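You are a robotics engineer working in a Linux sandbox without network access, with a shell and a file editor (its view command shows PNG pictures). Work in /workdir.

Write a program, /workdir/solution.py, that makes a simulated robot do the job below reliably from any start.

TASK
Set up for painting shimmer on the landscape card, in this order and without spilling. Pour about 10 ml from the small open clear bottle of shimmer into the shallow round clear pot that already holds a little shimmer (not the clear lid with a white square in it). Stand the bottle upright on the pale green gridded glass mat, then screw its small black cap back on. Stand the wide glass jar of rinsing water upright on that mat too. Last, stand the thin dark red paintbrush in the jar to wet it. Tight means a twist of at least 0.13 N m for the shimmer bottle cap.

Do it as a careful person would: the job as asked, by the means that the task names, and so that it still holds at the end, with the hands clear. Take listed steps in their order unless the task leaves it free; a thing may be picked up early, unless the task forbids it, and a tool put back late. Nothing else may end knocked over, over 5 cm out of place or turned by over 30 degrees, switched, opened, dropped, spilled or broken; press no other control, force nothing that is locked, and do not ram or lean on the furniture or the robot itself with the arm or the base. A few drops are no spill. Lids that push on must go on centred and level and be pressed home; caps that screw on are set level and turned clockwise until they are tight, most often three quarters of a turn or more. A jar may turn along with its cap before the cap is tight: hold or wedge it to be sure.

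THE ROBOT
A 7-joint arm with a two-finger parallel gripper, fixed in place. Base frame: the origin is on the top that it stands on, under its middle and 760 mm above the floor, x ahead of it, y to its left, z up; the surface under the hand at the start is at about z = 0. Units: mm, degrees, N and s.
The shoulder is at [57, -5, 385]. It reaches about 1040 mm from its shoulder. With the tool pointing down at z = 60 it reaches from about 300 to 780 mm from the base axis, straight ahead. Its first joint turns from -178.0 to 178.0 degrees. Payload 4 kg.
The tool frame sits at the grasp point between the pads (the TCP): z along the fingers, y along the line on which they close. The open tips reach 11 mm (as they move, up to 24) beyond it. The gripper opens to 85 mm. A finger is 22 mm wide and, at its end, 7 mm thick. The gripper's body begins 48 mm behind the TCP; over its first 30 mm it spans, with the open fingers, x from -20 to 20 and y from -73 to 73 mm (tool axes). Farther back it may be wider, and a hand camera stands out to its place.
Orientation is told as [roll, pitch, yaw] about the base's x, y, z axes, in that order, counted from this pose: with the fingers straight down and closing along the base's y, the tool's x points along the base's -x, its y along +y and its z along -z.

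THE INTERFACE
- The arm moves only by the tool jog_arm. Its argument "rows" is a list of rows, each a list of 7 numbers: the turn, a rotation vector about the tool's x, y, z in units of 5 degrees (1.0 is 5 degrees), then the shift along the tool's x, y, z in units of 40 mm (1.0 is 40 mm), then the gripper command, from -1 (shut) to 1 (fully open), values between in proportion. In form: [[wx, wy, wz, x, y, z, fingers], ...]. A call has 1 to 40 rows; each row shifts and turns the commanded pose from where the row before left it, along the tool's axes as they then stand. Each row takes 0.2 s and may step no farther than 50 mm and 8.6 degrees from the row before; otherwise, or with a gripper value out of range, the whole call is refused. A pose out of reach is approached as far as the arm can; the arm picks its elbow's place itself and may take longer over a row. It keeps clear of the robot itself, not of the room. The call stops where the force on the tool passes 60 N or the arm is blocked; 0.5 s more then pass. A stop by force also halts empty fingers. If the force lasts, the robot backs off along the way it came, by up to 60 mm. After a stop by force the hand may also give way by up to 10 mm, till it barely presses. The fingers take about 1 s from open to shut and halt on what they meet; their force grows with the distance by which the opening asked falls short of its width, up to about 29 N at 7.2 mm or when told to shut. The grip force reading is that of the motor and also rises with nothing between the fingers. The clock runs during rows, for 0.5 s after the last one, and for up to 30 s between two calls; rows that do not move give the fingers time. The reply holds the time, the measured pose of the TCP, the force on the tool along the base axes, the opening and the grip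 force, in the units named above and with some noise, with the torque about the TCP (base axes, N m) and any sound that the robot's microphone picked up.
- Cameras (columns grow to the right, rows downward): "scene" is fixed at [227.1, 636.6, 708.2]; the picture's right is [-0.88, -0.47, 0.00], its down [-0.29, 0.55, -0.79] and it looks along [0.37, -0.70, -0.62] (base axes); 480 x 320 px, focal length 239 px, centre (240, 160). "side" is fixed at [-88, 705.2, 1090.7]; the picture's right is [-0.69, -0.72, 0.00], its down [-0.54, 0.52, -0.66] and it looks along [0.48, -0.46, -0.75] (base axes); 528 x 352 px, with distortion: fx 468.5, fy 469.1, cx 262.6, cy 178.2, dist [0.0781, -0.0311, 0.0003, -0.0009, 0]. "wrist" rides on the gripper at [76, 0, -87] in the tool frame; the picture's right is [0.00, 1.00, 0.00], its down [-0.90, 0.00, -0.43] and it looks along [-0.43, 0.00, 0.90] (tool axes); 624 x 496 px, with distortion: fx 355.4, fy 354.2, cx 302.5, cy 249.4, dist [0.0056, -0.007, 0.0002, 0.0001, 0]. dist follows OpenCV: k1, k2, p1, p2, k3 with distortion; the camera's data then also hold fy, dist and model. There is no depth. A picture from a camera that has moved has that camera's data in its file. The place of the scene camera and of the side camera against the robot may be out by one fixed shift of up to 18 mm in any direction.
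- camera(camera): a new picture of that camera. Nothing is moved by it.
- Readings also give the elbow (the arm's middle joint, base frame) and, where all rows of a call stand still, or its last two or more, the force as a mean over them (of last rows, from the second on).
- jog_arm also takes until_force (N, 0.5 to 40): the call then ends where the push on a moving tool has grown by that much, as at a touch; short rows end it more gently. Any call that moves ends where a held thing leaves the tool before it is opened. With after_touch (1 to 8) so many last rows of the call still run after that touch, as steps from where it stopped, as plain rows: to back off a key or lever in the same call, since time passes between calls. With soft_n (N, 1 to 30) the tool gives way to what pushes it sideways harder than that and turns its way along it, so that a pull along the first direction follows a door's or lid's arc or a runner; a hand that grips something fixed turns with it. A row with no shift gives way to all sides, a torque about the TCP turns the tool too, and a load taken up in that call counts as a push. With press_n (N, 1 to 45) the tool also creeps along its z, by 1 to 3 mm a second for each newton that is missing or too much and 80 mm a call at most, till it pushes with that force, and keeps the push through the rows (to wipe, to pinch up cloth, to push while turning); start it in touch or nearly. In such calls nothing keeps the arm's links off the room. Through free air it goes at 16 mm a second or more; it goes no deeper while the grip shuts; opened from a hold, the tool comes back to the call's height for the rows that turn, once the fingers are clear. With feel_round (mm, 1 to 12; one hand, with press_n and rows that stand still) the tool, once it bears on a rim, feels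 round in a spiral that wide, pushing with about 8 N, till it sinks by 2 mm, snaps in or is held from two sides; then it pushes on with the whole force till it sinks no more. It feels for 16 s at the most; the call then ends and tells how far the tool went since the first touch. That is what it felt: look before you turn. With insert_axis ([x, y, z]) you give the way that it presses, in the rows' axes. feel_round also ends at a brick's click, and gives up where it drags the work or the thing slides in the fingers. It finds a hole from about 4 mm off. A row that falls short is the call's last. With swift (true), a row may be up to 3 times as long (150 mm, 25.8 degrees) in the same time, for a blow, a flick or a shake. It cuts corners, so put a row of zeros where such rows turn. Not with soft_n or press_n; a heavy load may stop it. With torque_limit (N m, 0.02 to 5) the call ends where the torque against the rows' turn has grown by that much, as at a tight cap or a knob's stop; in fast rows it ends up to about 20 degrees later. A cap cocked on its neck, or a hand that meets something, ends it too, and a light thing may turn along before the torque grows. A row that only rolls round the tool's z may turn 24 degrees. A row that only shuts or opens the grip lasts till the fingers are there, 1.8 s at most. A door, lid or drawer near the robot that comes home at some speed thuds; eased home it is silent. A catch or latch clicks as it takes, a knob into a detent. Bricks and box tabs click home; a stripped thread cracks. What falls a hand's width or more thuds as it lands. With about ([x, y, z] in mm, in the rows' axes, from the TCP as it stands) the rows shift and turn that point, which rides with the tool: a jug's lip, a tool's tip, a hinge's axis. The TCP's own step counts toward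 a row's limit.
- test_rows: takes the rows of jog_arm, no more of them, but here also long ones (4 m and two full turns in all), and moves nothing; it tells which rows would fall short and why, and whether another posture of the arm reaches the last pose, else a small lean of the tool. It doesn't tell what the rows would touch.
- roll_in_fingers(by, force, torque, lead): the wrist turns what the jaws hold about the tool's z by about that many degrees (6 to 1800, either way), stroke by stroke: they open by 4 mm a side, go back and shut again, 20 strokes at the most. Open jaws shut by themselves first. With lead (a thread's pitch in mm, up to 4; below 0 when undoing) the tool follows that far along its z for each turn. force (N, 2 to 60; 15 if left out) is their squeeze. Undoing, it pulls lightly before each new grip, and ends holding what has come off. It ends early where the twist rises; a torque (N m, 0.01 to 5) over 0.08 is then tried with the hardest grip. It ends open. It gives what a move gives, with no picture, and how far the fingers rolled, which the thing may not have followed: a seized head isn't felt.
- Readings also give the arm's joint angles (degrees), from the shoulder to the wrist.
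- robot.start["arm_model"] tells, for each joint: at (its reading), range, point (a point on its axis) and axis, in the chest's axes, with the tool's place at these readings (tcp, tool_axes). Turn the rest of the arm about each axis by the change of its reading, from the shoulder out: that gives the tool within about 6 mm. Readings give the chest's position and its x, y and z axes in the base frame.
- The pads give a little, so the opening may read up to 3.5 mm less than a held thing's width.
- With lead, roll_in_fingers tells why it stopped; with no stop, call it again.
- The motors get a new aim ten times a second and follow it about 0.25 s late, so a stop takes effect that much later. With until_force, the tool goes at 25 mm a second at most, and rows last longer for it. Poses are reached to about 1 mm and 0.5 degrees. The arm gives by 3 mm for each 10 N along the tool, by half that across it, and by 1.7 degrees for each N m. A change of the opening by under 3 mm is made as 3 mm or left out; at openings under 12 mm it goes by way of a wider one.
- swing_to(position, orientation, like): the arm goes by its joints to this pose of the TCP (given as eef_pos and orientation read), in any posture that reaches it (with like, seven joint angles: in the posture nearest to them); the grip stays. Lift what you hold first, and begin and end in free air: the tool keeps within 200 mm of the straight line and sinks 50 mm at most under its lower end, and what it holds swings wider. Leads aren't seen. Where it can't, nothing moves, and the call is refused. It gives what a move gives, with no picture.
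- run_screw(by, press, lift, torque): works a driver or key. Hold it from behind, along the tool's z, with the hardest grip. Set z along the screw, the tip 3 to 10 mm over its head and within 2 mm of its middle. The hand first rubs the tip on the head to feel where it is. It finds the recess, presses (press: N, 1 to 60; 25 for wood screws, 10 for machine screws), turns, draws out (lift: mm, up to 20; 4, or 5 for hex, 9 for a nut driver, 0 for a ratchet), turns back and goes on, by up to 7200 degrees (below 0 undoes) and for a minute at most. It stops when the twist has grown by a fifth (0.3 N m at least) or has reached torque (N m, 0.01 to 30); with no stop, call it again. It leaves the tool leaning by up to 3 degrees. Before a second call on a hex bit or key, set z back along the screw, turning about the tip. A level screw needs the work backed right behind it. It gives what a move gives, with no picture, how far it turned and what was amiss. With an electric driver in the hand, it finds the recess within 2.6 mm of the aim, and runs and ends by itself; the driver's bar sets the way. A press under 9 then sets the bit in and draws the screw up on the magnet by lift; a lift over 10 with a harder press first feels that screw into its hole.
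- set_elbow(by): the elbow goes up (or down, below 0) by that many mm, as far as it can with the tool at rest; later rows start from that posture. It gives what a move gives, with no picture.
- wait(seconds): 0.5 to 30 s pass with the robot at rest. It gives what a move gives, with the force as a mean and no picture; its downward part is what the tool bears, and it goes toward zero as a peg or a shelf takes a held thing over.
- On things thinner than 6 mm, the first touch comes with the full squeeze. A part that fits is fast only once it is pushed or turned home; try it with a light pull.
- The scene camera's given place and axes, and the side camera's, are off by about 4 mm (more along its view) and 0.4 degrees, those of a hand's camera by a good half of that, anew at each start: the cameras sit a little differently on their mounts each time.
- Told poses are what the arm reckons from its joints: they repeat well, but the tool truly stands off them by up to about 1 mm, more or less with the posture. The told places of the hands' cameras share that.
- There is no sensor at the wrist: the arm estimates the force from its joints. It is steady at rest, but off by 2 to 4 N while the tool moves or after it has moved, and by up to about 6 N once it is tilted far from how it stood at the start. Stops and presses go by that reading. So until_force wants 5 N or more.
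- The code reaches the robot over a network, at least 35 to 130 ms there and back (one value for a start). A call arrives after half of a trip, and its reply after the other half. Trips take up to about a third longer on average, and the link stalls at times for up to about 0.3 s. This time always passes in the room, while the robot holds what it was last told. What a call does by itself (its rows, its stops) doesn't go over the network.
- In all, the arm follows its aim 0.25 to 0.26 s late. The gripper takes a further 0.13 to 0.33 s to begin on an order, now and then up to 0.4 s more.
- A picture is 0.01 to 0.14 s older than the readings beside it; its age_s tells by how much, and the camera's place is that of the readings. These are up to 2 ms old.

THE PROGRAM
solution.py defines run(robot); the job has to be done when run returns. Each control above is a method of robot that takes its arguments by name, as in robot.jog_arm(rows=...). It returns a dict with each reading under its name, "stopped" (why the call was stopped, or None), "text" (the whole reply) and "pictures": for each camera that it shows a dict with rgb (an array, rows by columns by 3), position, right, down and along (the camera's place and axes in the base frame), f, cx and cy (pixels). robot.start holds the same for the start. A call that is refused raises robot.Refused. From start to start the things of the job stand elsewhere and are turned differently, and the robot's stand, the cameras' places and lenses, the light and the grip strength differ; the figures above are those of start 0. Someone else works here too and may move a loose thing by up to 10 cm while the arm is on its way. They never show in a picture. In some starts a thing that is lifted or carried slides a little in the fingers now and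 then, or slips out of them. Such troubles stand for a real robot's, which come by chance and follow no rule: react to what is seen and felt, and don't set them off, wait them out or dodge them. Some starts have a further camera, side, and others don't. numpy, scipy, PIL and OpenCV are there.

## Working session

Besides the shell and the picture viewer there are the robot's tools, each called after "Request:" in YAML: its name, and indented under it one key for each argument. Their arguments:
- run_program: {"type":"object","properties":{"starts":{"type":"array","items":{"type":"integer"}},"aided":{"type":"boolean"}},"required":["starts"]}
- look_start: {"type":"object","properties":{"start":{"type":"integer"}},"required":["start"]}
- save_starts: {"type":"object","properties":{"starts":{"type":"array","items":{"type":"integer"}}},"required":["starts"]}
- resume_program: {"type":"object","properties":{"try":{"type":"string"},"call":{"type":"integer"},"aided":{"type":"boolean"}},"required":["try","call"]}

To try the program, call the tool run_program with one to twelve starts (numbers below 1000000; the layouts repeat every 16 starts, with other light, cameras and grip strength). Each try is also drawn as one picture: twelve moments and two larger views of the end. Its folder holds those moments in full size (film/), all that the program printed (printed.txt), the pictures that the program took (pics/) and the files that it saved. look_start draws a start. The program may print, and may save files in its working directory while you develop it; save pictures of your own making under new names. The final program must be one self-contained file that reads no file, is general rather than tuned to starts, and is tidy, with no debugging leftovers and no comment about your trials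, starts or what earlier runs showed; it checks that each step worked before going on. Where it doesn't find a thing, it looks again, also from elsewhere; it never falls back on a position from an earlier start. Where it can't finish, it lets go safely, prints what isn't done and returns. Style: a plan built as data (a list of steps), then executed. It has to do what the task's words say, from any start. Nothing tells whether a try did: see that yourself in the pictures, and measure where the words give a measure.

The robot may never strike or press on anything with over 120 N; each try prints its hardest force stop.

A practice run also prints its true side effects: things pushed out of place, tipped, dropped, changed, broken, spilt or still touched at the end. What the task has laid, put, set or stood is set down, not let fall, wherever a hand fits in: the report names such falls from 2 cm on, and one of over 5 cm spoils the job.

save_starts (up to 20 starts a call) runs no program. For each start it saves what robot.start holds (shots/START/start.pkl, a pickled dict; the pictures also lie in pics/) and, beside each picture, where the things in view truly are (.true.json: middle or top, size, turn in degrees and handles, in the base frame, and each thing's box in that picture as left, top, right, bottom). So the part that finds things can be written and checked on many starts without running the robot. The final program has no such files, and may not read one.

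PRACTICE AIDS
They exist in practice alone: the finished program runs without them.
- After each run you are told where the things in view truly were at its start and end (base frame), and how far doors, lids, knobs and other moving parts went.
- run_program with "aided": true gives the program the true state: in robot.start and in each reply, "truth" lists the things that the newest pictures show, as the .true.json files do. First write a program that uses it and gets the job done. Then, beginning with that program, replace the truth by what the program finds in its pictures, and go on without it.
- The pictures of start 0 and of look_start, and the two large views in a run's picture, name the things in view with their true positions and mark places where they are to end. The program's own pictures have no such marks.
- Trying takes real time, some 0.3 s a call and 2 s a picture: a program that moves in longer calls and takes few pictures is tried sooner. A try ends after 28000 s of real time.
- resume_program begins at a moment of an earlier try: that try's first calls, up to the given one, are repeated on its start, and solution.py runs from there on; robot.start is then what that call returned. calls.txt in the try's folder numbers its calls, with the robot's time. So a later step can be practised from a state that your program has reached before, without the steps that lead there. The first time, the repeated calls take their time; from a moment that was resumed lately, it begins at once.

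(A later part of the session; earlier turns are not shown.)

Request:
run_program:
  starts: [2012,3021,4030,5039,7008,9009,11010,13011,15012,17013,19014,21015]

```text
start 2012: the program ran to its end; ended at 428 s after 227 calls; force stops 0; side effects: none; picture: runs/035_start2012/film.png
truly, at the start (base frame, mm): shimmer bottle middle [429.0, 623.0, 37.0], turned 34.0 degrees; clear shimmer pot middle [466.0, 473.0, 15.0], turned 53.0 degrees; glass craft mat middle [333.0, 390.0, 3.0], turned 0.0 degrees; rinsing jar middle [261.0, 733.0, 37.0], turned 116.0 degrees; fine red paintbrush middle [384.0, 230.0, 7.0], turned 10.0 degrees; landscape card middle [388.0, 398.0, 7.0], turned -46.0 degrees; cloud stencil pack middle [574.0, 372.0, 4.0], turned 9.0 degrees; red rubber stamp strip middle [594.0, 377.0, 2.0], turned -9.0 degrees; shimmer bottle cap middle [450.0, 130.0, 7.0], turned 0.0 degrees; clear pot lid middle [583.0, 535.0, 5.0], turned -134.0 degrees; small glaze swatch middle [586.0, 534.0, 3.0], turned 28.0 degrees; navy card middle [770.0, 290.0, 0.0], turned 86.0 degrees
truly, at the end (base frame, mm): shimmer bottle middle [359.0, 516.0, 42.0], turned 101.0 degrees; clear shimmer pot middle [466.0, 473.0, 15.0], turned 53.0 degrees; glass craft mat middle [333.0, 390.0, 3.0], turned 0.0 degrees; rinsing jar middle [220.0, 508.0, 42.0], turned 114.0 degrees; fine red paintbrush middle [195.0, 515.0, 78.0], turned -17.0 degrees; ochre pastel lid middle [73.0, 451.0, 12.0], turned 86.0 degrees; ochre pastel pan middle [73.0, 451.0, 7.0], turned 86.0 degrees; peach pastel lid middle [67.0, 542.0, 12.0], turned 103.0 degrees; peach pastel pan middle [67.0, 542.0, 7.0], turned 103.0 degrees; shimmer bottle cap middle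 [359.0, 516.0, 75.0], turned -148.0 degrees; blue paintbrush middle [80.0, 623.0, 9.0], turned 0.0 degrees; white brush tray middle [80.0, 645.0, 7.0], turned 0.0 degrees; yellow paintbrush middle [80.0, 660.0, 8.0], turned 0.0 degrees; landscape card middle [388.0, 398.0, 7.0], turned -46.0 degrees; white mixing cup middle [365.0, 625.0, 20.0], turned 0.0 degrees; sealed leaf stamp pack middle [110.0, 808.0, 390.0], turned 0.0 degrees
Done: look over the desk.
Done: pour about 10 ml of shimmer into the pot.
Done: stand the bottle on the mat.
Done: set the cap on the bottle.
Done: screw the cap tight.
Setback: the rinsing jar is not in the fingers.
Done: stand the jar on the mat.
Done: stand the brush in the jar.

start 3021: the program ran to its end; ended at 431 s after 203 calls; force stops 0; side effects: none; picture: runs/035_start3021/film.png
truly, at the start (base frame, mm): shimmer bottle middle [351.0, 575.0, 37.0], turned 0.0 degrees; clear shimmer pot middle [511.0, 258.0, 15.0], turned -168.0 degrees; glass craft mat middle [383.0, 340.0, 3.0], turned 0.0 degrees; rinsing jar middle [297.0, 700.0, 37.0], turned -174.0 degrees; fine red paintbrush middle [486.0, 172.0, 7.0], turned -176.0 degrees; sealed leaf stamp pack middle [160.0, 758.0, 390.0], turned 0.0 degrees; peach pastel lid middle [117.0, 492.0, 12.0], turned 103.0 degrees; ochre pastel lid middle [123.0, 401.0, 12.0], turned 86.0 degrees; peach pastel pan middle [117.0, 492.0, 7.0], turned 103.0 degrees; ochre pastel pan middle [123.0, 401.0, 7.0], turned 86.0 degrees; blue paintbrush middle [130.0, 573.0, 9.0], turned 0.0 degrees; black ink pad lid middle [-50.0, 585.0, 14.0], turned 3.0 degrees; blank card middle [-75.0, 440.0, 0.0], turned 88.0 degrees; white brush tray middle [130.0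, 595.0, 7.0], turned 0.0 degrees; yellow paintbrush middle [130.0, 610.0, 8.0], turned 0.0 degrees; black ink pad middle [-50.0, 585.0, 8.0], turned 3.0 degrees
truly, at the end (base frame, mm): shimmer bottle middle [392.0, 254.0, 42.0], turned 161.0 degrees; clear shimmer pot middle [511.0, 258.0, 15.0], turned -168.0 degrees; glass craft mat middle [383.0, 340.0, 3.0], turned 0.0 degrees; rinsing jar middle [296.0, 457.0, 42.0], turned -134.0 degrees; fine red paintbrush middle [282.0, 478.0, 78.0], turned -57.0 degrees; peach pastel lid middle [117.0, 492.0, 12.0], turned 103.0 degrees; ochre pastel lid middle [123.0, 401.0, 12.0], turned 86.0 degrees; peach pastel pan middle [117.0, 492.0, 7.0], turned 103.0 degrees; ochre pastel pan middle [123.0, 401.0, 7.0], turned 86.0 degrees; blue paintbrush middle [130.0, 573.0, 9.0], turned 0.0 degrees; white brush tray middle [130.0, 595.0, 7.0], turned 0.0 degrees; yellow paintbrush middle [130.0, 610.0, 8.0], turned 0.0 degrees; sealed leaf stamp pack middle [160.0, 758.0, 390.0], turned 0.0 degrees; brush pot middle [190.0, 715.0, 48.0], turned 0.0 degrees; shimmer bottle cap middle [392.0, 254.0, 75.0], turned -166.0 degrees; empty cellophane sleeve middle [51.0, 292.0, 1.0], its own corners [[26.0, 219.0, 0.0], [108.0, 239.0, 1.0], [76.0, 365.0, 2.0], [-6.0, 345.0, 2.0]], 100% lying open
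Done: look over the desk.
Done: pour about 10 ml of shimmer into the pot.
Done: stand the bottle on the mat.
Done: set the cap on the bottle.
Done: screw the cap tight.
Done: stand the jar on the mat.
Done: stand the brush in the jar.

start 4030: the program ran to its end; ended at 420 s after 223 calls; force stops 0; side effects: none; picture: runs/035_start4030/film.png
truly, at the start (base frame, mm): shimmer bottle middle [734.0, 473.0, 37.0], turned 56.0 degrees; clear shimmer pot middle [524.0, 395.0, 15.0], turned 10.0 degrees; glass craft mat middle [383.0, 290.0, 3.0], turned 0.0 degrees; rinsing jar middle [296.0, 540.0, 37.0], turned 88.0 degrees; fine red paintbrush middle [294.0, 207.0, 7.0], turned -105.0 degrees; landscape card middle [438.0, 298.0, 7.0], turned -46.0 degrees; cloud stencil pack middle [624.0, 272.0, 4.0], turned 9.0 degrees; red rubber stamp strip middle [644.0, 277.0, 2.0], turned -9.0 degrees; shimmer bottle cap middle [500.0, 30.0, 7.0], turned 0.0 degrees; clear pot lid middle [633.0, 435.0, 5.0], turned -134.0 degrees; small glaze swatch middle [636.0, 434.0, 3.0], turned 28.0 degrees; white mixing cup middle [415.0, 525.0, 20.0], turned 0.0 degrees
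truly, at the end (base frame, mm): shimmer bottle middle [351.0, 376.0, 42.0], turned 155.0 degrees; clear shimmer pot middle [524.0, 395.0, 15.0], turned 10.0 degrees; glass craft mat middle [383.0, 290.0, 3.0], turned 0.0 degrees; rinsing jar middle [249.0, 423.0, 42.0], turned 88.0 degrees; fine red paintbrush middle [226.0, 434.0, 78.0], turned -23.0 degrees; ochre pastel lid middle [123.0, 351.0, 12.0], turned 86.0 degrees; peach pastel lid middle [117.0, 442.0, 12.0], turned 103.0 degrees; ochre pastel pan middle [123.0, 351.0, 7.0], turned 86.0 degrees; peach pastel pan middle [117.0, 442.0, 7.0], turned 103.0 degrees; shimmer bottle cap middle [351.0, 376.0, 75.0], turned -128.0 degrees; blue paintbrush middle [130.0, 523.0, 9.0], turned 0.0 degrees; white brush tray middle [130.0, 545.0, 7.0], turned 0.0 degrees; yellow paintbrush middle [130.0, 560.0, 8.0], turned 0.0 degrees; empty cellophane sleeve middle [51.0, 242.0, 1.0], its own corners [[26.0, 169.0, 0.0], [108.0, 189.0, 1.0], [76.0, 315.0, 2.0], [-6.0, 295.0, 2.0]], 100% lying open; sealed leaf stamp pack middle [160.0, 708.0, 390.0], turned 0.0 degrees; blank card middle [-75.0, 390.0, 0.0], turned 88.0 degrees
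Done: look over the desk.
Done: pour about 10 ml of shimmer into the pot.
Done: stand the bottle on the mat.
Done: set the cap on the bottle.
Done: screw the cap tight.
Done: stand the jar on the mat.
Setback: the red paintbrush is not in the fingers.
Done: stand the brush in the jar.

start 5039: the program ran to its end; ended at 435 s after 235 calls; force stops 0; side effects: none; picture: runs/035_start5039/film.png
truly, at the start (base frame, mm): shimmer bottle middle [557.0, 630.0, 37.0], turned 43.0 degrees; clear shimmer pot middle [550.0, 260.0, 15.0], turned -97.0 degrees; glass craft mat middle [433.0, 390.0, 3.0], turned 0.0 degrees; rinsing jar middle [355.0, 741.0, 37.0], turned -5.0 degrees; fine red paintbrush middle [366.0, 339.0, 7.0], turned 172.0 degrees; landscape card middle [488.0, 398.0, 7.0], turned -46.0 degrees; ochre pastel lid middle [173.0, 451.0, 12.0], turned 86.0 degrees; ochre pastel pan middle [173.0, 451.0, 7.0], turned 86.0 degrees; white mixing cup middle [465.0, 625.0, 20.0], turned 0.0 degrees; peach pastel lid middle [167.0, 542.0, 12.0], turned 103.0 degrees; peach pastel pan middle [167.0, 542.0, 7.0], turned 103.0 degrees; cloud stencil pack middle [674.0, 372.0, 4.0], turned 9.0 degrees; shimmer bottle cap middle [550.0, 130.0, 7.0], turned 0.0 degrees; empty cellophane sleeve middle [101.0, 342.0, 1.0], its own corners [[76.0, 269.0, 0.0], [158.0, 289.0, 1.0], [126.0, 415.0, 2.0], [44.0, 395.0, 2.0]], 100% lying open; red rubber stamp strip middle [694.0, 377.0, 2.0], turned -9.0 degrees; blue paintbrush middle [180.0, 623.0, 9.0], turned 0.0 degrees
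truly, at the end (base frame, mm): shimmer bottle middle [463.0, 256.0, 42.0], turned 154.0 degrees; clear shimmer pot middle [550.0, 260.0, 15.0], turned -97.0 degrees; glass craft mat middle [433.0, 390.0, 3.0], turned 0.0 degrees; rinsing jar middle [335.0, 506.0, 42.0], turned -6.0 degrees; fine red paintbrush middle [356.0, 520.0, 78.0], turned -149.0 degrees; ochre pastel lid middle [173.0, 451.0, 12.0], turned 86.0 degrees; ochre pastel pan middle [173.0, 451.0, 7.0], turned 86.0 degrees; peach pastel lid middle [167.0, 542.0, 12.0], turned 103.0 degrees; peach pastel pan middle [167.0, 542.0, 7.0], turned 103.0 degrees; blue paintbrush middle [180.0, 623.0, 9.0], turned 0.0 degrees; white brush tray middle [180.0, 645.0, 7.0], turned 0.0 degrees; yellow paintbrush middle [180.0, 660.0, 8.0], turned 0.0 degrees; empty cellophane sleeve middle [101.0, 342.0, 1.0], its own corners [[76.0, 269.0, 0.0], [158.0, 289.0, 1.0], [126.0, 415.0, 2.0], [44.0, 395.0, 2.0]], 100% lying open; shimmer bottle cap middle [463.0, 256.0, 75.0], turned -126.0 degrees; landscape card middle [488.0, 398.0, 7.0], turned -46.0 degrees; white mixing cup middle [465.0, 625.0, 20.0], turned 0.0 degrees
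Done: look over the desk.
Done: pour about 10 ml of shimmer into the pot.
Done: stand the bottle on the mat.
Done: set the cap on the bottle.
Done: screw the cap tight.
Setback: the arm did not get through (stopped in row 18: the held thing left the tool; the commanded pose is now the measured one).
Done: stand the jar on the mat.
Done: stand the brush in the jar.

start 7008: the program ran to its end; ended at 465 s after 231 calls; force stops 0; side effects: none; picture: runs/035_start7008/film.png
truly, at the start (base frame, mm): shimmer bottle middle [727.0, 102.0, 37.0], turned 4.0 degrees; clear shimmer pot middle [464.0, 205.0, 15.0], turned 30.0 degrees; glass craft mat middle [370.0, 111.0, 3.0], turned -45.0 degrees; rinsing jar middle [632.0, 445.0, 37.0], turned -133.0 degrees; fine red paintbrush middle [279.0, 144.0, 7.0], turned 4.0 degrees; peach pastel lid middle [289.0, 406.0, 12.0], turned 58.0 degrees; ochre pastel lid middle [229.0, 338.0, 12.0], turned 41.0 degrees; peach pastel pan middle [289.0, 406.0, 7.0], turned 58.0 degrees; ochre pastel pan middle [229.0, 338.0, 7.0], turned 41.0 degrees; sealed leaf stamp pack middle [508.0, 564.0, 390.0], turned -45.0 degrees; blue paintbrush middle [356.0, 455.0, 9.0], turned -45.0 degrees; white brush tray middle [371.0, 470.0, 7.0], turned -45.0 degrees; yellow paintbrush middle [382.0, 481.0, 8.0], turned -45.0 degrees; brush pot middle [499.0, 513.0, 48.0], turned -45.0 degrees; empty cellophane sleeve middle [101.0, 312.0, 1.0], its own corners [[31.0, 278.0, 0.0], [104.0, 234.0, 1.0], [171.0, 346.0, 2.0], [98.0, 389.0, 2.0]], 100% lying open; white mixing cup middle [559.0, 255.0, 20.0], turned -45.0 degrees
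truly, at the end (base frame, mm): shimmer bottle middle [398.0, 259.0, 42.0], turned -30.0 degrees; clear shimmer pot middle [464.0, 205.0, 15.0], turned 30.0 degrees; glass craft mat middle [370.0, 111.0, 3.0], turned -45.0 degrees; rinsing jar middle [533.0, 114.0, 42.0], turned -177.0 degrees; fine red paintbrush middle [550.0, 96.0, 78.0], turned 134.0 degrees; cloud stencil pack middle [527.0, -72.0, 4.0], turned -36.0 degrees; landscape card middle [415.0, 78.0, 7.0], turned -91.0 degrees; red rubber stamp strip middle [545.0, -83.0, 2.0], turned -54.0 degrees; clear pot lid middle [649.0, 37.0, 5.0], turned -179.0 degrees; small glaze swatch middle [650.0, 34.0, 3.0], turned -17.0 degrees; shimmer bottle cap middle [398.0, 259.0, 75.0], turned -171.0 degrees; white mixing cup middle [559.0, 255.0, 20.0], turned -45.0 degrees; navy card middle [608.0, -269.0, 0.0], turned 41.0 degrees; bead jar lid middle [810.0, 216.0, 44.0], turned -45.0 degrees; small bead dish middle [739.0, 272.0, 12.0], turned -45.0 degrees; with love foam sticker middle [647.0, 336.0, 1.0], turned -42.0 degrees
Done: look over the desk.
Done: pour about 10 ml of shimmer into the pot.
Done: stand the bottle on the mat.
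Done: set the cap on the bottle.
Done: screw the cap tight.
Done: stand the jar on the mat.
Setback: the arm did not get through (stopped in row 3: the held thing left the tool; the commanded pose is now the measured one).
Done: stand the brush in the jar.

start 9009: the program ran to its end; ended at 416 s after 208 calls; force stops 0; side effects: none; picture: runs/035_start9009/film.png
truly, at the start (base frame, mm): shimmer bottle middle [549.0, 626.0, 37.0], turned -102.0 degrees; clear shimmer pot middle [468.0, 452.0, 15.0], turned 110.0 degrees; glass craft mat middle [333.0, 390.0, 3.0], turned 0.0 degrees; rinsing jar middle [285.0, 735.0, 37.0], turned 109.0 degrees; fine red paintbrush middle [211.0, 419.0, 7.0], turned 65.0 degrees; landscape card middle [388.0, 398.0, 7.0], turned -46.0 degrees; cloud stencil pack middle [574.0, 372.0, 4.0], turned 9.0 degrees; red rubber stamp strip middle [594.0, 377.0, 2.0], turned -9.0 degrees; shimmer bottle cap middle [450.0, 130.0, 7.0], turned 0.0 degrees; white mixing cup middle [365.0, 625.0, 20.0], turned 0.0 degrees; clear pot lid middle [583.0, 535.0, 5.0], turned -134.0 degrees; small glaze swatch middle [586.0, 534.0, 3.0], turned 28.0 degrees; ochre pastel lid middle [73.0, 451.0, 12.0], turned 86.0 degrees; ochre pastel pan middle [73.0, 451.0, 7.0], turned 86.0 degrees; peach pastel lid middle [67.0, 542.0, 12.0], turned 103.0 degrees
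truly, at the end (base frame, mm): shimmer bottle middle [358.0, 515.0, 42.0], turned 63.0 degrees; clear shimmer pot middle [468.0, 452.0, 15.0], turned 110.0 degrees; glass craft mat middle [333.0, 390.0, 3.0], turned 0.0 degrees; rinsing jar middle [305.0, 318.0, 42.0], turned 18.0 degrees; fine red paintbrush middle [316.0, 295.0, 78.0], turned 113.0 degrees; ochre pastel lid middle [73.0, 451.0, 12.0], turned 86.0 degrees; shimmer bottle cap middle [358.0, 515.0, 75.0], turned -131.0 degrees; ochre pastel pan middle [73.0, 451.0, 7.0], turned 86.0 degrees; landscape card middle [388.0, 398.0, 7.0], turned -46.0 degrees; empty cellophane sleeve middle [1.0, 342.0, 1.0], its own corners [[-24.0, 269.0, 0.0], [58.0, 289.0, 1.0], [26.0, 415.0, 2.0], [-56.0, 395.0, 2.0]], 100% lying open; peach pastel lid middle [67.0, 542.0, 12.0], turned 103.0 degrees; peach pastel pan middle [67.0, 542.0, 7.0], turned 103.0 degrees; blue paintbrush middle [80.0, 623.0, 9.0], turned 0.0 degrees; white mixing cup middle [365.0, 625.0, 20.0], turned 0.0 degrees; white brush tray middle [80.0, 645.0, 7.0], turned 0.0 degrees; cloud stencil pack middle [574.0, 372.0, 4.0], turned 9.0 degrees
Done: look over the desk.
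Done: pour about 10 ml of shimmer into the pot.
Done: stand the bottle on the mat.
Done: set the cap on the bottle.
Done: screw the cap tight.
Done: stand the jar on the mat.
Done: stand the brush in the jar.

start 11010: the program ran to its end; ended at 471 s after 230 calls; force stops 0; side effects: none; picture: runs/035_start11010/film.png
truly, at the start (base frame, mm): shimmer bottle middle [594.0, 583.0, 37.0], turned 79.0 degrees; clear shimmer pot middle [299.0, 437.0, 15.0], turned 49.0 degrees; glass craft mat middle [383.0, 290.0, 3.0], turned 0.0 degrees; rinsing jar middle [307.0, 658.0, 37.0], turned 72.0 degrees; fine red paintbrush middle [318.0, 165.0, 7.0], turned 170.0 degrees; sealed leaf stamp pack middle [160.0, 708.0, 390.0], turned 0.0 degrees; peach pastel lid middle [117.0, 442.0, 12.0], turned 103.0 degrees; peach pastel pan middle [117.0, 442.0, 7.0], turned 103.0 degrees; blue paintbrush middle [130.0, 523.0, 9.0], turned 0.0 degrees; ochre pastel lid middle [123.0, 351.0, 12.0], turned 86.0 degrees; black ink pad lid middle [-50.0, 535.0, 14.0], turned 3.0 degrees; yellow paintbrush middle [130.0, 560.0, 8.0], turned 0.0 degrees; white brush tray middle [130.0, 545.0, 7.0], turned 0.0 degrees; ochre pastel pan middle [123.0, 351.0, 7.0], turned 86.0 degrees; black ink pad middle [-50.0, 535.0, 8.0], turned 3.0 degrees; blank card middle [-75.0, 390.0, 0.0], turned 88.0 degrees
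truly, at the end (base frame, mm): shimmer bottle middle [373.0, 395.0, 42.0], turned -61.0 degrees; clear shimmer pot middle [299.0, 437.0, 15.0], turned 49.0 degrees; glass craft mat middle [383.0, 290.0, 3.0], turned 0.0 degrees; rinsing jar middle [269.0, 301.0, 42.0], turned 106.0 degrees; fine red paintbrush middle [290.0, 288.0, 78.0], turned 145.0 degrees; shimmer bottle cap middle [373.0, 395.0, 75.0], turned 14.0 degrees; landscape card middle [438.0, 298.0, 7.0], turned -46.0 degrees; ochre pastel lid middle [123.0, 351.0, 12.0], turned 86.0 degrees; ochre pastel pan middle [123.0, 351.0, 7.0], turned 86.0 degrees; empty cellophane sleeve middle [51.0, 242.0, 1.0], its own corners [[26.0, 169.0, 0.0], [108.0, 189.0, 1.0], [76.0, 315.0, 2.0], [-6.0, 295.0, 2.0]], 100% lying open; peach pastel lid middle [117.0, 442.0, 12.0], turned 103.0 degrees; peach pastel pan middle [117.0, 442.0, 7.0], turned 103.0 degrees; white mixing cup middle [415.0, 525.0, 20.0], turned 0.0 degrees; blue paintbrush middle [130.0, 523.0, 9.0], turned 0.0 degrees; cloud stencil pack middle [624.0, 272.0, 4.0], turned 9.0 degrees; white brush tray middle [130.0, 545.0, 7.0], turned 0.0 degrees
Done: look over the desk.
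Done: pour about 10 ml of shimmer into the pot.
Done: stand the bottle on the mat.
Done: set the cap on the bottle.
Done: screw the cap tight.
Done: stand the jar on the mat.
Setback: the arm did not get through (stopped in row 20: the arm was blocked (arm near the robot's body); the commanded pose is now the measured one).
Setback: the arm did not get through (stopped in row 5: the arm was blocked (forearm on the robot's body); the commanded pose is now the measured one).
Setback: the arm did not get through (stopped in row 3: the arm was blocked (forearm on the robot's body); the commanded pose is now the measured one).
Setback: the arm did not get through (stopped in row 3: the arm was blocked (forearm on the robot's body); the commanded pose is now the measured one).
Setback: the arm did not get through (stopped in row 3: the arm was blocked (forearm on the robot's body); the commanded pose is now the measured one).
Setback: the arm did not get through (stopped in row 3: the arm was blocked (forearm on the robot's body); the commanded pose is now the measured one).
Done: stand the brush in the jar.

start 13011: the program ran to its end; ended at 456 s after 229 calls; force stops 0; side effects: none; picture: runs/035_start13011/film.png
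truly, at the start (base frame, mm): shimmer bottle middle [489.0, 568.0, 37.0], turned 20.0 degrees; clear shimmer pot middle [508.0, 458.0, 15.0], turned 103.0 degrees; glass craft mat middle [383.0, 340.0, 3.0], turned 0.0 degrees; rinsing jar middle [306.0, 740.0, 37.0], turned 71.0 degrees; fine red paintbrush middle [292.0, 410.0, 7.0], turned -85.0 degrees; shimmer bottle cap middle [500.0, 80.0, 7.0], turned 0.0 degrees
truly, at the end (base frame, mm): shimmer bottle middle [425.0, 473.0, 42.0], turned -136.0 degrees; clear shimmer pot middle [508.0, 458.0, 15.0], turned 103.0 degrees; glass craft mat middle [383.0, 340.0, 3.0], turned 0.0 degrees; rinsing jar middle [361.0, 275.0, 42.0], turned 157.0 degrees; fine red paintbrush middle [337.0, 285.0, 78.0], turned -17.0 degrees; landscape card middle [438.0, 348.0, 7.0], turned -46.0 degrees; shimmer bottle cap middle [425.0, 473.0, 75.0], turned -106.0 degrees; cloud stencil pack middle [624.0, 322.0, 4.0], turned 9.0 degrees; red rubber stamp strip middle [644.0, 327.0, 2.0], turned -9.0 degrees; ochre pastel lid middle [123.0, 401.0, 12.0], turned 86.0 degrees; ochre pastel pan middle [123.0, 401.0, 7.0], turned 86.0 degrees; empty cellophane sleeve middle [51.0, 292.0, 1.0], its own corners [[26.0, 219.0, 0.0], [108.0, 239.0, 1.0], [76.0, 365.0, 2.0], [-6.0, 345.0, 2.0]], 100% lying open
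Done: look over the desk.
Done: pour about 10 ml of shimmer into the pot.
Done: stand the bottle on the mat.
Done: set the cap on the bottle.
Done: screw the cap tight.
Done: stand the jar on the mat.
Setback: the red paintbrush is not in the fingers.
Done: stand the brush in the jar.

start 15012: the program ran to its end; ended at 313 s after 184 calls; force stops 0; side effects: shimmer bottle tipped; spilled 5 ml or g; something was spilt; picture: runs/035_start15012/film.png
truly, at the start (base frame, mm): shimmer bottle middle [578.0, 170.0, 37.0], turned 7.0 degrees; clear shimmer pot middle [379.0, 509.0, 15.0], turned -153.0 degrees; glass craft mat middle [290.0, 467.0, 3.0], turned -90.0 degrees; rinsing jar middle [574.0, 527.0, 37.0], turned -142.0 degrees; fine red paintbrush middle [317.0, 598.0, 7.0], turned 176.0 degrees; small glaze swatch middle [434.0, 214.0, 3.0], turned -62.0 degrees; clear pot lid middle [435.0, 217.0, 5.0], turned 136.0 degrees; cloud stencil pack middle [272.0, 226.0, 4.0], turned -81.0 degrees; red rubber stamp strip middle [277.0, 206.0, 2.0], turned -99.0 degrees; bead jar lid middle [675.0, 230.0, 44.0], turned -90.0 degrees; landscape card middle [298.0, 412.0, 7.0], turned -136.0 degrees; white mixing cup middle [525.0, 435.0, 20.0], turned -90.0 degrees; bead jar middle [675.0, 230.0, 23.0], turned -90.0 degrees; purple heat tool plug middle [738.0, 65.0, 110.0], turned -90.0 degrees; small bead dish middle [665.0, 320.0, 12.0], turned -90.0 degrees; navy card middle [190.0, 30.0, 0.0], turned -4.0 degrees
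truly, at the end (base frame, mm): shimmer bottle middle [381.0, 442.0, 24.0], turned 57.0 degrees; clear shimmer pot middle [379.0, 509.0, 15.0], turned -153.0 degrees; glass craft mat middle [290.0, 467.0, 3.0], turned -90.0 degrees; rinsing jar middle [574.0, 527.0, 37.0], turned -142.0 degrees; fine red paintbrush middle [317.0, 598.0, 7.0], turned 176.0 degrees; landscape card middle [298.0, 412.0, 7.0], turned -136.0 degrees; cloud stencil pack middle [272.0, 226.0, 4.0], turned -81.0 degrees; white mixing cup middle [525.0, 435.0, 20.0], turned -90.0 degrees; clear pot lid middle [435.0, 217.0, 5.0], turned 136.0 degrees; red rubber stamp strip middle [277.0, 206.0, 2.0], turned -99.0 degrees; with love foam sticker middle [645.0, 430.0, 1.0], turned -87.0 degrees; shimmer bottle cap middle [30.0, 350.0, 7.0], turned -90.0 degrees; small bead dish middle [665.0, 320.0, 12.0], turned -90.0 degrees; ochre pastel lid middle [351.0, 727.0, 12.0], turned -4.0 degrees; ochre pastel pan middle [351.0, 727.0, 7.0], turned -4.0 degrees; get well foam sticker middle [675.0, 430.0, 1.0], turned -87.0 degrees
Done: look over the desk.
Could not pour about 10 ml of shimmer into the pot: the level of the shimmer cannot be seen.
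Not done: pour about 10 ml of shimmer into the pot; stand the bottle on the mat; set the cap on the bottle; screw the cap tight; stand the jar on the mat; stand the brush in the jar

start 17013: the program ran to its end; ended at 492 s after 213 calls; force stops 0; side effects: none; picture: runs/035_start17013/film.png
truly, at the start (base frame, mm): shimmer bottle middle [619.0, 683.0, 37.0], turned -116.0 degrees; clear shimmer pot middle [190.0, 441.0, 15.0], turned -158.0 degrees; glass craft mat middle [283.0, 390.0, 3.0], turned 0.0 degrees; rinsing jar middle [209.0, 777.0, 37.0], turned -61.0 degrees; fine red paintbrush middle [235.0, 261.0, 7.0], turned -147.0 degrees; ochre pastel lid middle [23.0, 451.0, 12.0], turned 86.0 degrees; ochre pastel pan middle [23.0, 451.0, 7.0], turned 86.0 degrees; peach pastel lid middle [17.0, 542.0, 12.0], turned 103.0 degrees; sealed leaf stamp pack middle [60.0, 808.0, 390.0], turned 0.0 degrees; peach pastel pan middle [17.0, 542.0, 7.0], turned 103.0 degrees; empty cellophane sleeve middle [-49.0, 342.0, 1.0], its own corners [[-74.0, 269.0, 0.0], [8.0, 289.0, 1.0], [-24.0, 415.0, 2.0], [-106.0, 395.0, 2.0]], 100% lying open; blank card middle [-175.0, 490.0, 0.0], turned 88.0 degrees; black ink pad lid middle [-150.0, 635.0, 14.0], turned 3.0 degrees; blue paintbrush middle [30.0, 623.0, 9.0], turned 0.0 degrees; black ink pad middle [-150.0, 635.0, 8.0], turned 3.0 degrees; white brush tray middle [30.0, 645.0, 7.0], turned 0.0 degrees
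truly, at the end (base frame, mm): shimmer bottle middle [255.0, 496.0, 42.0], turned 161.0 degrees; clear shimmer pot middle [190.0, 441.0, 15.0], turned -158.0 degrees; glass craft mat middle [283.0, 390.0, 3.0], turned 0.0 degrees; rinsing jar middle [414.0, 454.0, 42.0], turned -61.0 degrees; fine red paintbrush middle [438.0, 462.0, 78.0], turned -159.0 degrees; shimmer bottle cap middle [255.0, 496.0, 75.0], turned -137.0 degrees; landscape card middle [338.0, 398.0, 7.0], turned -46.0 degrees; cloud stencil pack middle [524.0, 372.0, 4.0], turned 9.0 degrees; red rubber stamp strip middle [544.0, 377.0, 2.0], turned -9.0 degrees; clear pot lid middle [533.0, 535.0, 5.0], turned -134.0 degrees; small glaze swatch middle [536.0, 534.0, 3.0], turned 28.0 degrees; white mixing cup middle [315.0, 625.0, 20.0], turned 0.0 degrees; ochre pastel lid middle [23.0, 451.0, 12.0], turned 86.0 degrees; ochre pastel pan middle [23.0, 451.0, 7.0], turned 86.0 degrees; navy card middle [720.0, 290.0, 0.0], turned 86.0 degrees
Done: look over the desk.
Done: pour about 10 ml of shimmer into the pot.
Done: stand the bottle on the mat.
Done: set the cap on the bottle.
Done: screw the cap tight.
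Done: stand the jar on the mat.
Done: stand the brush in the jar.

start 19014: the program ran to its end; ended at 422 s after 209 calls; force stops 0; side effects: none; picture: runs/035_start19014/film.png
truly, at the start (base frame, mm): shimmer bottle middle [501.0, 650.0, 37.0], turned -39.0 degrees; clear shimmer pot middle [125.0, 370.0, 15.0], turned 118.0 degrees; glass craft mat middle [233.0, 340.0, 3.0], turned 0.0 degrees; rinsing jar middle [151.0, 718.0, 37.0], turned 82.0 degrees; fine red paintbrush middle [277.0, 243.0, 7.0], turned -22.0 degrees; sealed leaf stamp pack middle [10.0, 758.0, 390.0], turned 0.0 degrees; peach pastel lid middle [-33.0, 492.0, 12.0], turned 103.0 degrees; ochre pastel lid middle [-27.0, 401.0, 12.0], turned 86.0 degrees; peach pastel pan middle [-33.0, 492.0, 7.0], turned 103.0 degrees; ochre pastel pan middle [-27.0, 401.0, 7.0], turned 86.0 degrees; blue paintbrush middle [-20.0, 573.0, 9.0], turned 0.0 degrees; white brush tray middle [-20.0, 595.0, 7.0], turned 0.0 degrees; yellow paintbrush middle [-20.0, 610.0, 8.0], turned 0.0 degrees; black ink pad lid middle [-200.0, 585.0, 14.0], turned 3.0 degrees; empty cellophane sleeve middle [-99.0, 292.0, 1.0], its own corners [[-124.0, 219.0, 0.0], [-42.0, 239.0, 1.0], [-74.0, 365.0, 2.0], [-156.0, 345.0, 2.0]], 100% lying open; blank card middle [-225.0, 440.0, 0.0], turned 88.0 degrees
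truly, at the end (base frame, mm): shimmer bottle middle [191.0, 426.0, 42.0], turned -48.0 degrees; clear shimmer pot middle [125.0, 370.0, 15.0], turned 118.0 degrees; glass craft mat middle [233.0, 340.0, 3.0], turned 0.0 degrees; rinsing jar middle [100.0, 471.0, 42.0], turned 82.0 degrees; fine red paintbrush middle [75.0, 475.0, 78.0], turned -3.0 degrees; shimmer bottle cap middle [191.0, 426.0, 75.0], turned -74.0 degrees; ochre pastel lid middle [-27.0, 401.0, 12.0], turned 86.0 degrees; ochre pastel pan middle [-27.0, 401.0, 7.0], turned 86.0 degrees; peach pastel lid middle [-33.0, 492.0, 12.0], turned 103.0 degrees; peach pastel pan middle [-33.0, 492.0, 7.0], turned 103.0 degrees; empty cellophane sleeve middle [-99.0, 292.0, 1.0], its own corners [[-124.0, 219.0, 0.0], [-42.0, 239.0, 1.0], [-74.0, 365.0, 2.0], [-156.0, 345.0, 2.0]], 100% lying open; blue paintbrush middle [-20.0, 573.0, 9.0], turned 0.0 degrees; white brush tray middle [-20.0, 595.0, 7.0], turned 0.0 degrees; landscape card middle [288.0, 348.0, 7.0], turned -46.0 degrees; yellow paintbrush middle [-20.0, 610.0, 8.0], turned 0.0 degrees; white mixing cup middle [265.0, 575.0, 20.0], turned 0.0 degrees
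Done: look over the desk.
Done: pour about 10 ml of shimmer into the pot.
Done: stand the bottle on the mat.
Done: set the cap on the bottle.
Done: screw the cap tight.
Done: stand the jar on the mat.
Done: stand the brush in the jar.

start 21015: the program ran to its end; ended at 398 s after 202 calls; force stops 0; side effects: none; picture: runs/035_start21015/film.png
truly, at the start (base frame, mm): shimmer bottle middle [298.0, 684.0, 37.0], turned 168.0 degrees; clear shimmer pot middle [520.0, 266.0, 15.0], turned -47.0 degrees; glass craft mat middle [383.0, 390.0, 3.0], turned 0.0 degrees; rinsing jar middle [293.0, 769.0, 37.0], turned -80.0 degrees; fine red paintbrush middle [310.0, 337.0, 7.0], turned -83.0 degrees; shimmer bottle cap middle [500.0, 130.0, 7.0], turned 0.0 degrees; landscape card middle [438.0, 398.0, 7.0], turned -46.0 degrees; cloud stencil pack middle [624.0, 372.0, 4.0], turned 9.0 degrees; red rubber stamp strip middle [644.0, 377.0, 2.0], turned -9.0 degrees; navy card middle [820.0, 290.0, 0.0], turned 86.0 degrees
truly, at the end (base frame, mm): shimmer bottle middle [348.0, 467.0, 42.0], turned -33.0 degrees; clear shimmer pot middle [520.0, 266.0, 15.0], turned -47.0 degrees; glass craft mat middle [383.0, 390.0, 3.0], turned 0.0 degrees; rinsing jar middle [248.0, 524.0, 42.0], turned -40.0 degrees; fine red paintbrush middle [233.0, 544.0, 78.0], turned -50.0 degrees; ochre pastel lid middle [123.0, 451.0, 12.0], turned 86.0 degrees; peach pastel lid middle [117.0, 542.0, 12.0], turned 103.0 degrees; ochre pastel pan middle [123.0, 451.0, 7.0], turned 86.0 degrees; peach pastel pan middle [117.0, 542.0, 7.0], turned 103.0 degrees; shimmer bottle cap middle [348.0, 467.0, 75.0], turned -86.0 degrees; blue paintbrush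 middle [130.0, 623.0, 9.0], turned 0.0 degrees; white brush tray middle [130.0, 645.0, 7.0], turned 0.0 degrees; yellow paintbrush middle [130.0, 660.0, 8.0], turned 0.0 degrees; empty cellophane sleeve middle [51.0, 342.0, 1.0], its own corners [[26.0, 269.0, 0.0], [108.0, 289.0, 1.0], [76.0, 415.0, 2.0], [-6.0, 395.0, 2.0]], 100% lying open; blank card middle [-75.0, 490.0, 0.0], turned 88.0 degrees; sealed leaf stamp pack middle [160.0, 808.0, 390.0], turned 0.0 degrees
Done: look over the desk.
Done: pour about 10 ml of shimmer into the pot.
Done: stand the bottle on the mat.
Done: set the cap on the bottle.
Done: screw the cap tight.
Done: stand the jar on the mat.
Done: stand the brush in the jar.
```

```bash
cd /workdir && cat runs/035_start15012/calls.txt | cut -c1-150 | sed -n '1,3p;50,125p'; ls runs/035_start15012/pics | grep png | tr '\n' ' '
```

```text
1 0.6 s test_rows
2 3.5 s jog_arm
3 3.6 s camera
50 87.2 s jog_arm
51 88.9 s jog_arm
52 90.5 s jog_arm
53 90.6 s camera
54 91.0 s test_rows
55 92.8 s jog_arm
56 101.4 s jog_arm
57 102.2 s jog_arm
58 103.2 s jog_arm
59 103.3 s camera
60 103.4 s camera
61 107.3 s jog_arm
62 107.4 s camera
63 109.7 s jog_arm
64 114.7 s jog_arm
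65 125.3 s wait
66 130.9 s jog_arm
67 131.2 s test_rows
68 132.0 s jog_arm
69 136.0 s jog_arm
70 137.5 s jog_arm
71 139.1 s jog_arm
72 140.9 s jog_arm
73 142.3 s jog_arm
74 142.5 s test_rows
75 148.1 s jog_arm
76 148.2 s camera
77 148.3 s test_rows
78 150.8 s jog_arm
79 150.9 s camera
80 151.2 s test_rows
81 154.5 s jog_arm
82 154.6 s camera
83 154.7 s test_rows
84 159.3 s jog_arm
85 159.4 s camera
86 161.8 s jog_arm
87 170.2 s swing_to
88 170.3 s test_rows
89 172.4 s jog_arm
90 172.5 s camera
91 172.6 s test_rows
92 177.0 s jog_arm
93 177.1 s camera
94 178.8 s jog_arm
95 190.0 s swing_to
96 190.1 s test_rows
97 192.6 s jog_arm
98 192.7 s camera
99 193.2 s test_rows
100 198.2 s jog_arm
101 198.3 s camera
102 198.4 s test_rows
103 202.2 s jog_arm
104 202.3 s camera
105 204.0 s jog_arm
106 215.0 s swing_to
107 215.1 s test_rows
108 216.9 s jog_arm
109 217.0 s camera
110 217.2 s test_rows
111 219.8 s jog_arm
112 219.8 s camera
113 220.0 s test_rows
114 222.2 s jog_arm
115 222.3 s camera
116 222.4 s test_rows
117 224.6 s jog_arm
118 224.7 s camera
119 227.2 s jog_arm
120 233.1 s swing_to
121 233.2 s test_rows
122 234.6 s jog_arm
123 234.7 s camera
124 234.8 s test_rows
125 237.0 s jog_arm
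000_scene.png 000_side.png 000_wrist.png 003_wrist.png 007_wrist.png 010_wrist.png 014_wrist.png 017_wrist.png 020_wrist.png 027_wrist.png 031_wrist.png 034_wrist.png 037_wrist.png 041_wrist.png 047_wrist.png 051_wrist.png 059_wrist.png 065_wrist.png 073_wrist.png 074_wrist.png 077_wrist.png 096_wrist.png 099_wrist.png 102_wrist.png 106_wrist.png 112_wrist.png 115_wrist.png 121_wrist.png 124_wrist.png 128_wrist.png 134_wrist.png 137_wrist.png 140_wrist.png 143_wrist.png 149_wrist.png 152_wrist.png 156_wrist.png 159_wrist.png 162_wrist.png 165_wrist.png 169_wrist.png 175_wrist.png 178_wrist.png 181_wrist.png 184_wrist.png 188_wrist.png 191_wrist.png 194_wrist.png 197_wrist.png 201_wrist.png 204_wrist.png 207_wrist.png 210_wrist.png 
```

View /workdir/runs/035_start15012/film.png

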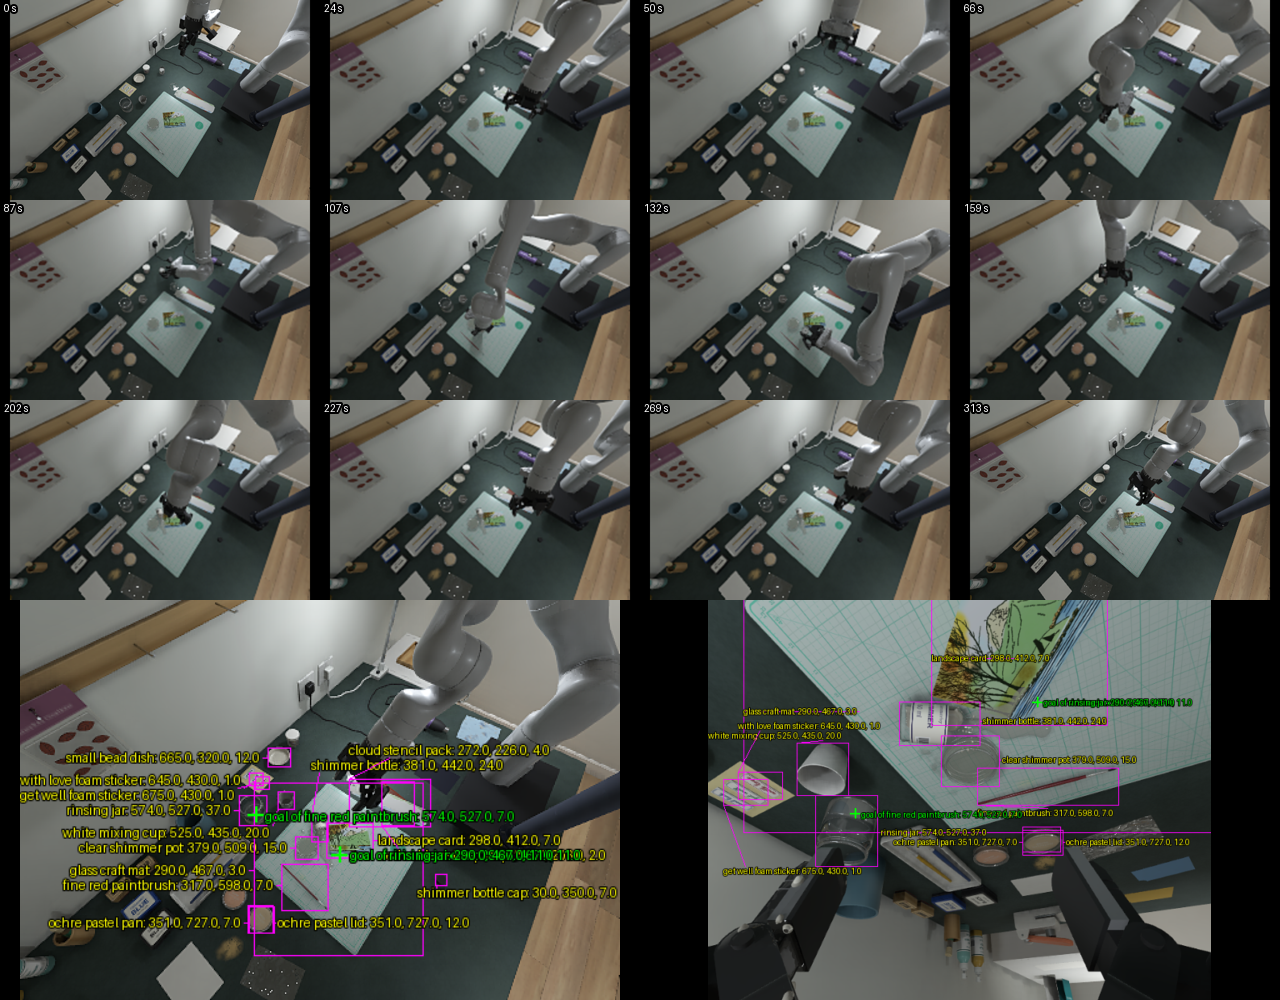

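```bash
cd /workdir && cat > tmp/peek.py <<'E'
def run(robot):
    s=robot.start
    print({k:s[k] for k in('eef_pos','orientation','wrist_force','finger_gap','grip_force','stopped') if k in s})
    for c in ('wrist','scene'):
        r=robot.camera(camera=c)
        print([(t['name'],t['centre'],t['tilt'],t['foot_top_z']) for t in r['truth'] if t['name']=='shimmer bottle'])
E
cp tmp/peek.py solution.py
```

```text
(no output)
```

Request:
resume_program:
  try: "runs/035_start15012"
  call: 66
  aided: true

```text
start 15012: the program ran to its end; ended at 130 s after 2 calls; force stops 0; side effects: shimmer bottle is still touched; picture: runs/036_start15012/film.png
truly, at the start (base frame, mm): shimmer bottle middle [578.0, 170.0, 37.0], turned 7.0 degrees; clear shimmer pot middle [379.0, 509.0, 15.0], turned -153.0 degrees; glass craft mat middle [290.0, 467.0, 3.0], turned -90.0 degrees; rinsing jar middle [574.0, 527.0, 37.0], turned -142.0 degrees; fine red paintbrush middle [317.0, 598.0, 7.0], turned 176.0 degrees; small glaze swatch middle [434.0, 214.0, 3.0], turned -62.0 degrees; clear pot lid middle [435.0, 217.0, 5.0], turned 136.0 degrees; cloud stencil pack middle [272.0, 226.0, 4.0], turned -81.0 degrees; red rubber stamp strip middle [277.0, 206.0, 2.0], turned -99.0 degrees; bead jar lid middle [675.0, 230.0, 44.0], turned -90.0 degrees; landscape card middle [298.0, 412.0, 7.0], turned -136.0 degrees; white mixing cup middle [525.0, 435.0, 20.0], turned -90.0 degrees; bead jar middle [675.0, 230.0, 23.0], turned -90.0 degrees; purple heat tool plug middle [738.0, 65.0, 110.0], turned -90.0 degrees; small bead dish middle [665.0, 320.0, 12.0], turned -90.0 degrees; navy card middle [190.0, 30.0, 0.0], turned -4.0 degrees
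truly, at the end (base frame, mm): shimmer bottle middle [292.0, 511.0, 70.0], turned 7.0 degrees; clear shimmer pot middle [379.0, 509.0, 15.0], turned -153.0 degrees; glass craft mat middle [290.0, 467.0, 3.0], turned -90.0 degrees; rinsing jar middle [574.0, 527.0, 37.0], turned -142.0 degrees; fine red paintbrush middle [317.0, 598.0, 7.0], turned 176.0 degrees; landscape card middle [298.0, 412.0, 7.0], turned -136.0 degrees; ochre pastel lid middle [351.0, 727.0, 12.0], turned -4.0 degrees; ochre pastel pan middle [351.0, 727.0, 7.0], turned -4.0 degrees; white mixing cup middle [525.0, 435.0, 20.0], turned -90.0 degrees; peach pastel lid middle [442.0, 733.0, 12.0], turned 13.0 degrees; peach pastel pan middle [442.0, 733.0, 7.0], turned 13.0 degrees; cloud stencil pack middle [272.0, 226.0, 4.0], turned -81.0 degrees; empty cellophane sleeve middle [242.0, 799.0, 1.0], its own corners [[169.0, 824.0, 0.0], [190.0, 742.0, 1.0], [316.0, 774.0, 2.0], [295.0, 856.0, 2.0]], 100% lying open; shimmer bottle cap middle [30.0, 350.0, 7.0], turned -90.0 degrees; red rubber stamp strip middle [277.0, 206.0, 2.0], turned -99.0 degrees; blue paintbrush middle [523.0, 720.0, 9.0], turned -90.0 degrees
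{'eef_pos': [287.9, 511.3, 61.0], 'orientation': [0.8, 55.0, 178.9], 'wrist_force': [-7.2, -0.1, -2.5], 'finger_gap': 36.3, 'grip_force': 41.7, 'stopped': None}
[('shimmer bottle', [292.0, 511.0, 70.0], 0, [33.0, 107.0])]
[('shimmer bottle', [292.0, 511.0, 70.0], 0, [33.0, 107.0])]
```

Request:
resume_program:
  try: "runs/035_start15012"
  call: 70
  aided: true

```text
start 15012: the program ran to its end; ended at 138 s after 2 calls; force stops 0; side effects: shimmer bottle is still touched; picture: runs/037_start15012/film.png
truly, at the start (base frame, mm): shimmer bottle middle [578.0, 170.0, 37.0], turned 7.0 degrees; clear shimmer pot middle [379.0, 509.0, 15.0], turned -153.0 degrees; glass craft mat middle [290.0, 467.0, 3.0], turned -90.0 degrees; rinsing jar middle [574.0, 527.0, 37.0], turned -142.0 degrees; fine red paintbrush middle [317.0, 598.0, 7.0], turned 176.0 degrees; small glaze swatch middle [434.0, 214.0, 3.0], turned -62.0 degrees; clear pot lid middle [435.0, 217.0, 5.0], turned 136.0 degrees; cloud stencil pack middle [272.0, 226.0, 4.0], turned -81.0 degrees; red rubber stamp strip middle [277.0, 206.0, 2.0], turned -99.0 degrees; bead jar lid middle [675.0, 230.0, 44.0], turned -90.0 degrees; landscape card middle [298.0, 412.0, 7.0], turned -136.0 degrees; white mixing cup middle [525.0, 435.0, 20.0], turned -90.0 degrees; bead jar middle [675.0, 230.0, 23.0], turned -90.0 degrees; purple heat tool plug middle [738.0, 65.0, 110.0], turned -90.0 degrees; small bead dish middle [665.0, 320.0, 12.0], turned -90.0 degrees; navy card middle [190.0, 30.0, 0.0], turned -4.0 degrees
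truly, at the end (base frame, mm): shimmer bottle middle [422.0, 429.0, 42.0], turned 7.0 degrees; clear shimmer pot middle [379.0, 509.0, 15.0], turned -153.0 degrees; glass craft mat middle [290.0, 467.0, 3.0], turned -90.0 degrees; rinsing jar middle [574.0, 527.0, 37.0], turned -142.0 degrees; fine red paintbrush middle [317.0, 598.0, 7.0], turned 176.0 degrees; white mixing cup middle [525.0, 435.0, 20.0], turned -90.0 degrees; landscape card middle [298.0, 412.0, 7.0], turned -136.0 degrees; clear pot lid middle [435.0, 217.0, 5.0], turned 136.0 degrees; with love foam sticker middle [645.0, 430.0, 1.0], turned -87.0 degrees; cloud stencil pack middle [272.0, 226.0, 4.0], turned -81.0 degrees; get well foam sticker middle [675.0, 430.0, 1.0], turned -87.0 degrees; sticker backing sheet middle [675.0, 430.0, 0.0], turned -87.0 degrees; small bead dish middle [665.0, 320.0, 12.0], turned -90.0 degrees; red rubber stamp strip middle [277.0, 206.0, 2.0], turned -99.0 degrees; good luck foam sticker middle [705.0, 430.0, 1.0], turned -87.0 degrees; peach pastel lid middle [442.0, 733.0, 12.0], turned 13.0 degrees
{'eef_pos': [417.9, 429.4, 33.4], 'orientation': [0.7, 54.9, 178.9], 'wrist_force': [-6.0, 2.3, -0.4], 'finger_gap': 36.3, 'grip_force': 41.7, 'stopped': "stopped in row 12: the force on the tool changed by as much as was asked; the commanded pose now lies on the row's line, as far along as the tool got"}
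[('shimmer bottle', [422.0, 429.0, 42.0], 0, [5.0, 79.0])]
[('shimmer bottle', [422.0, 429.0, 42.0], 0, [5.0, 79.0])]
```

```bash
cd /workdir && cat > tmp/peek.py <<'E'
def run(robot):
    s=robot.start
    print({k:s[k] for k in('eef_pos','orientation','wrist_force','finger_gap','grip_force','stopped','joint angles') if k in s})
    r=robot.camera(camera='wrist')
    print([(t['name'],t['centre'],t['tilt'],t['foot_top_z']) for t in r['truth'] if t['name']=='shimmer bottle'])
E
cp tmp/peek.py solution.py
```

```text
(no output)
```

Request:
resume_program:
  try: "runs/035_start15012"
  call: 73
  aided: true

```text
start 15012: the program ran to its end; ended at 142 s after 1 calls; force stops 0; side effects: none; picture: runs/038_start15012/film.png
truly, at the start (base frame, mm): shimmer bottle middle [578.0, 170.0, 37.0], turned 7.0 degrees; clear shimmer pot middle [379.0, 509.0, 15.0], turned -153.0 degrees; glass craft mat middle [290.0, 467.0, 3.0], turned -90.0 degrees; rinsing jar middle [574.0, 527.0, 37.0], turned -142.0 degrees; fine red paintbrush middle [317.0, 598.0, 7.0], turned 176.0 degrees; small glaze swatch middle [434.0, 214.0, 3.0], turned -62.0 degrees; clear pot lid middle [435.0, 217.0, 5.0], turned 136.0 degrees; cloud stencil pack middle [272.0, 226.0, 4.0], turned -81.0 degrees; red rubber stamp strip middle [277.0, 206.0, 2.0], turned -99.0 degrees; bead jar lid middle [675.0, 230.0, 44.0], turned -90.0 degrees; landscape card middle [298.0, 412.0, 7.0], turned -136.0 degrees; white mixing cup middle [525.0, 435.0, 20.0], turned -90.0 degrees; bead jar middle [675.0, 230.0, 23.0], turned -90.0 degrees; purple heat tool plug middle [738.0, 65.0, 110.0], turned -90.0 degrees; small bead dish middle [665.0, 320.0, 12.0], turned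 -90.0 degrees; navy card middle [190.0, 30.0, 0.0], turned -4.0 degrees
truly, at the end (base frame, mm): shimmer bottle middle [422.0, 429.0, 42.0], turned 8.0 degrees; clear shimmer pot middle [379.0, 509.0, 15.0], turned -153.0 degrees; glass craft mat middle [290.0, 467.0, 3.0], turned -90.0 degrees; rinsing jar middle [574.0, 527.0, 37.0], turned -142.0 degrees; fine red paintbrush middle [317.0, 598.0, 7.0], turned 176.0 degrees; landscape card middle [298.0, 412.0, 7.0], turned -136.0 degrees; white mixing cup middle [525.0, 435.0, 20.0], turned -90.0 degrees; cloud stencil pack middle [272.0, 226.0, 4.0], turned -81.0 degrees; clear pot lid middle [435.0, 217.0, 5.0], turned 136.0 degrees; small glaze swatch middle [434.0, 214.0, 3.0], turned -62.0 degrees; red rubber stamp strip middle [277.0, 206.0, 2.0], turned -99.0 degrees; ochre pastel lid middle [351.0, 727.0, 12.0], turned -4.0 degrees; ochre pastel pan middle [351.0, 727.0, 7.0], turned -4.0 degrees; with love foam sticker middle [645.0, 430.0, 1.0], turned -87.0 degrees; peach pastel lid middle [442.0, 733.0, 12.0], turned 13.0 degrees; peach pastel pan middle [442.0, 733.0, 7.0], turned 13.0 degrees
{'eef_pos': [349.4, 431.2, 82.3], 'orientation': [0.6, 54.9, 178.9], 'wrist_force': [-4.1, -1.5, -2.3], 'finger_gap': 85.1, 'grip_force': 0.1, 'stopped': None, 'joint angles': [61.4, 72.6, -36.0, 103.5, -78.6, -86.7, 16.0]}
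[('shimmer bottle', [422.0, 429.0, 42.0], 0, [5.0, 79.0])]
```

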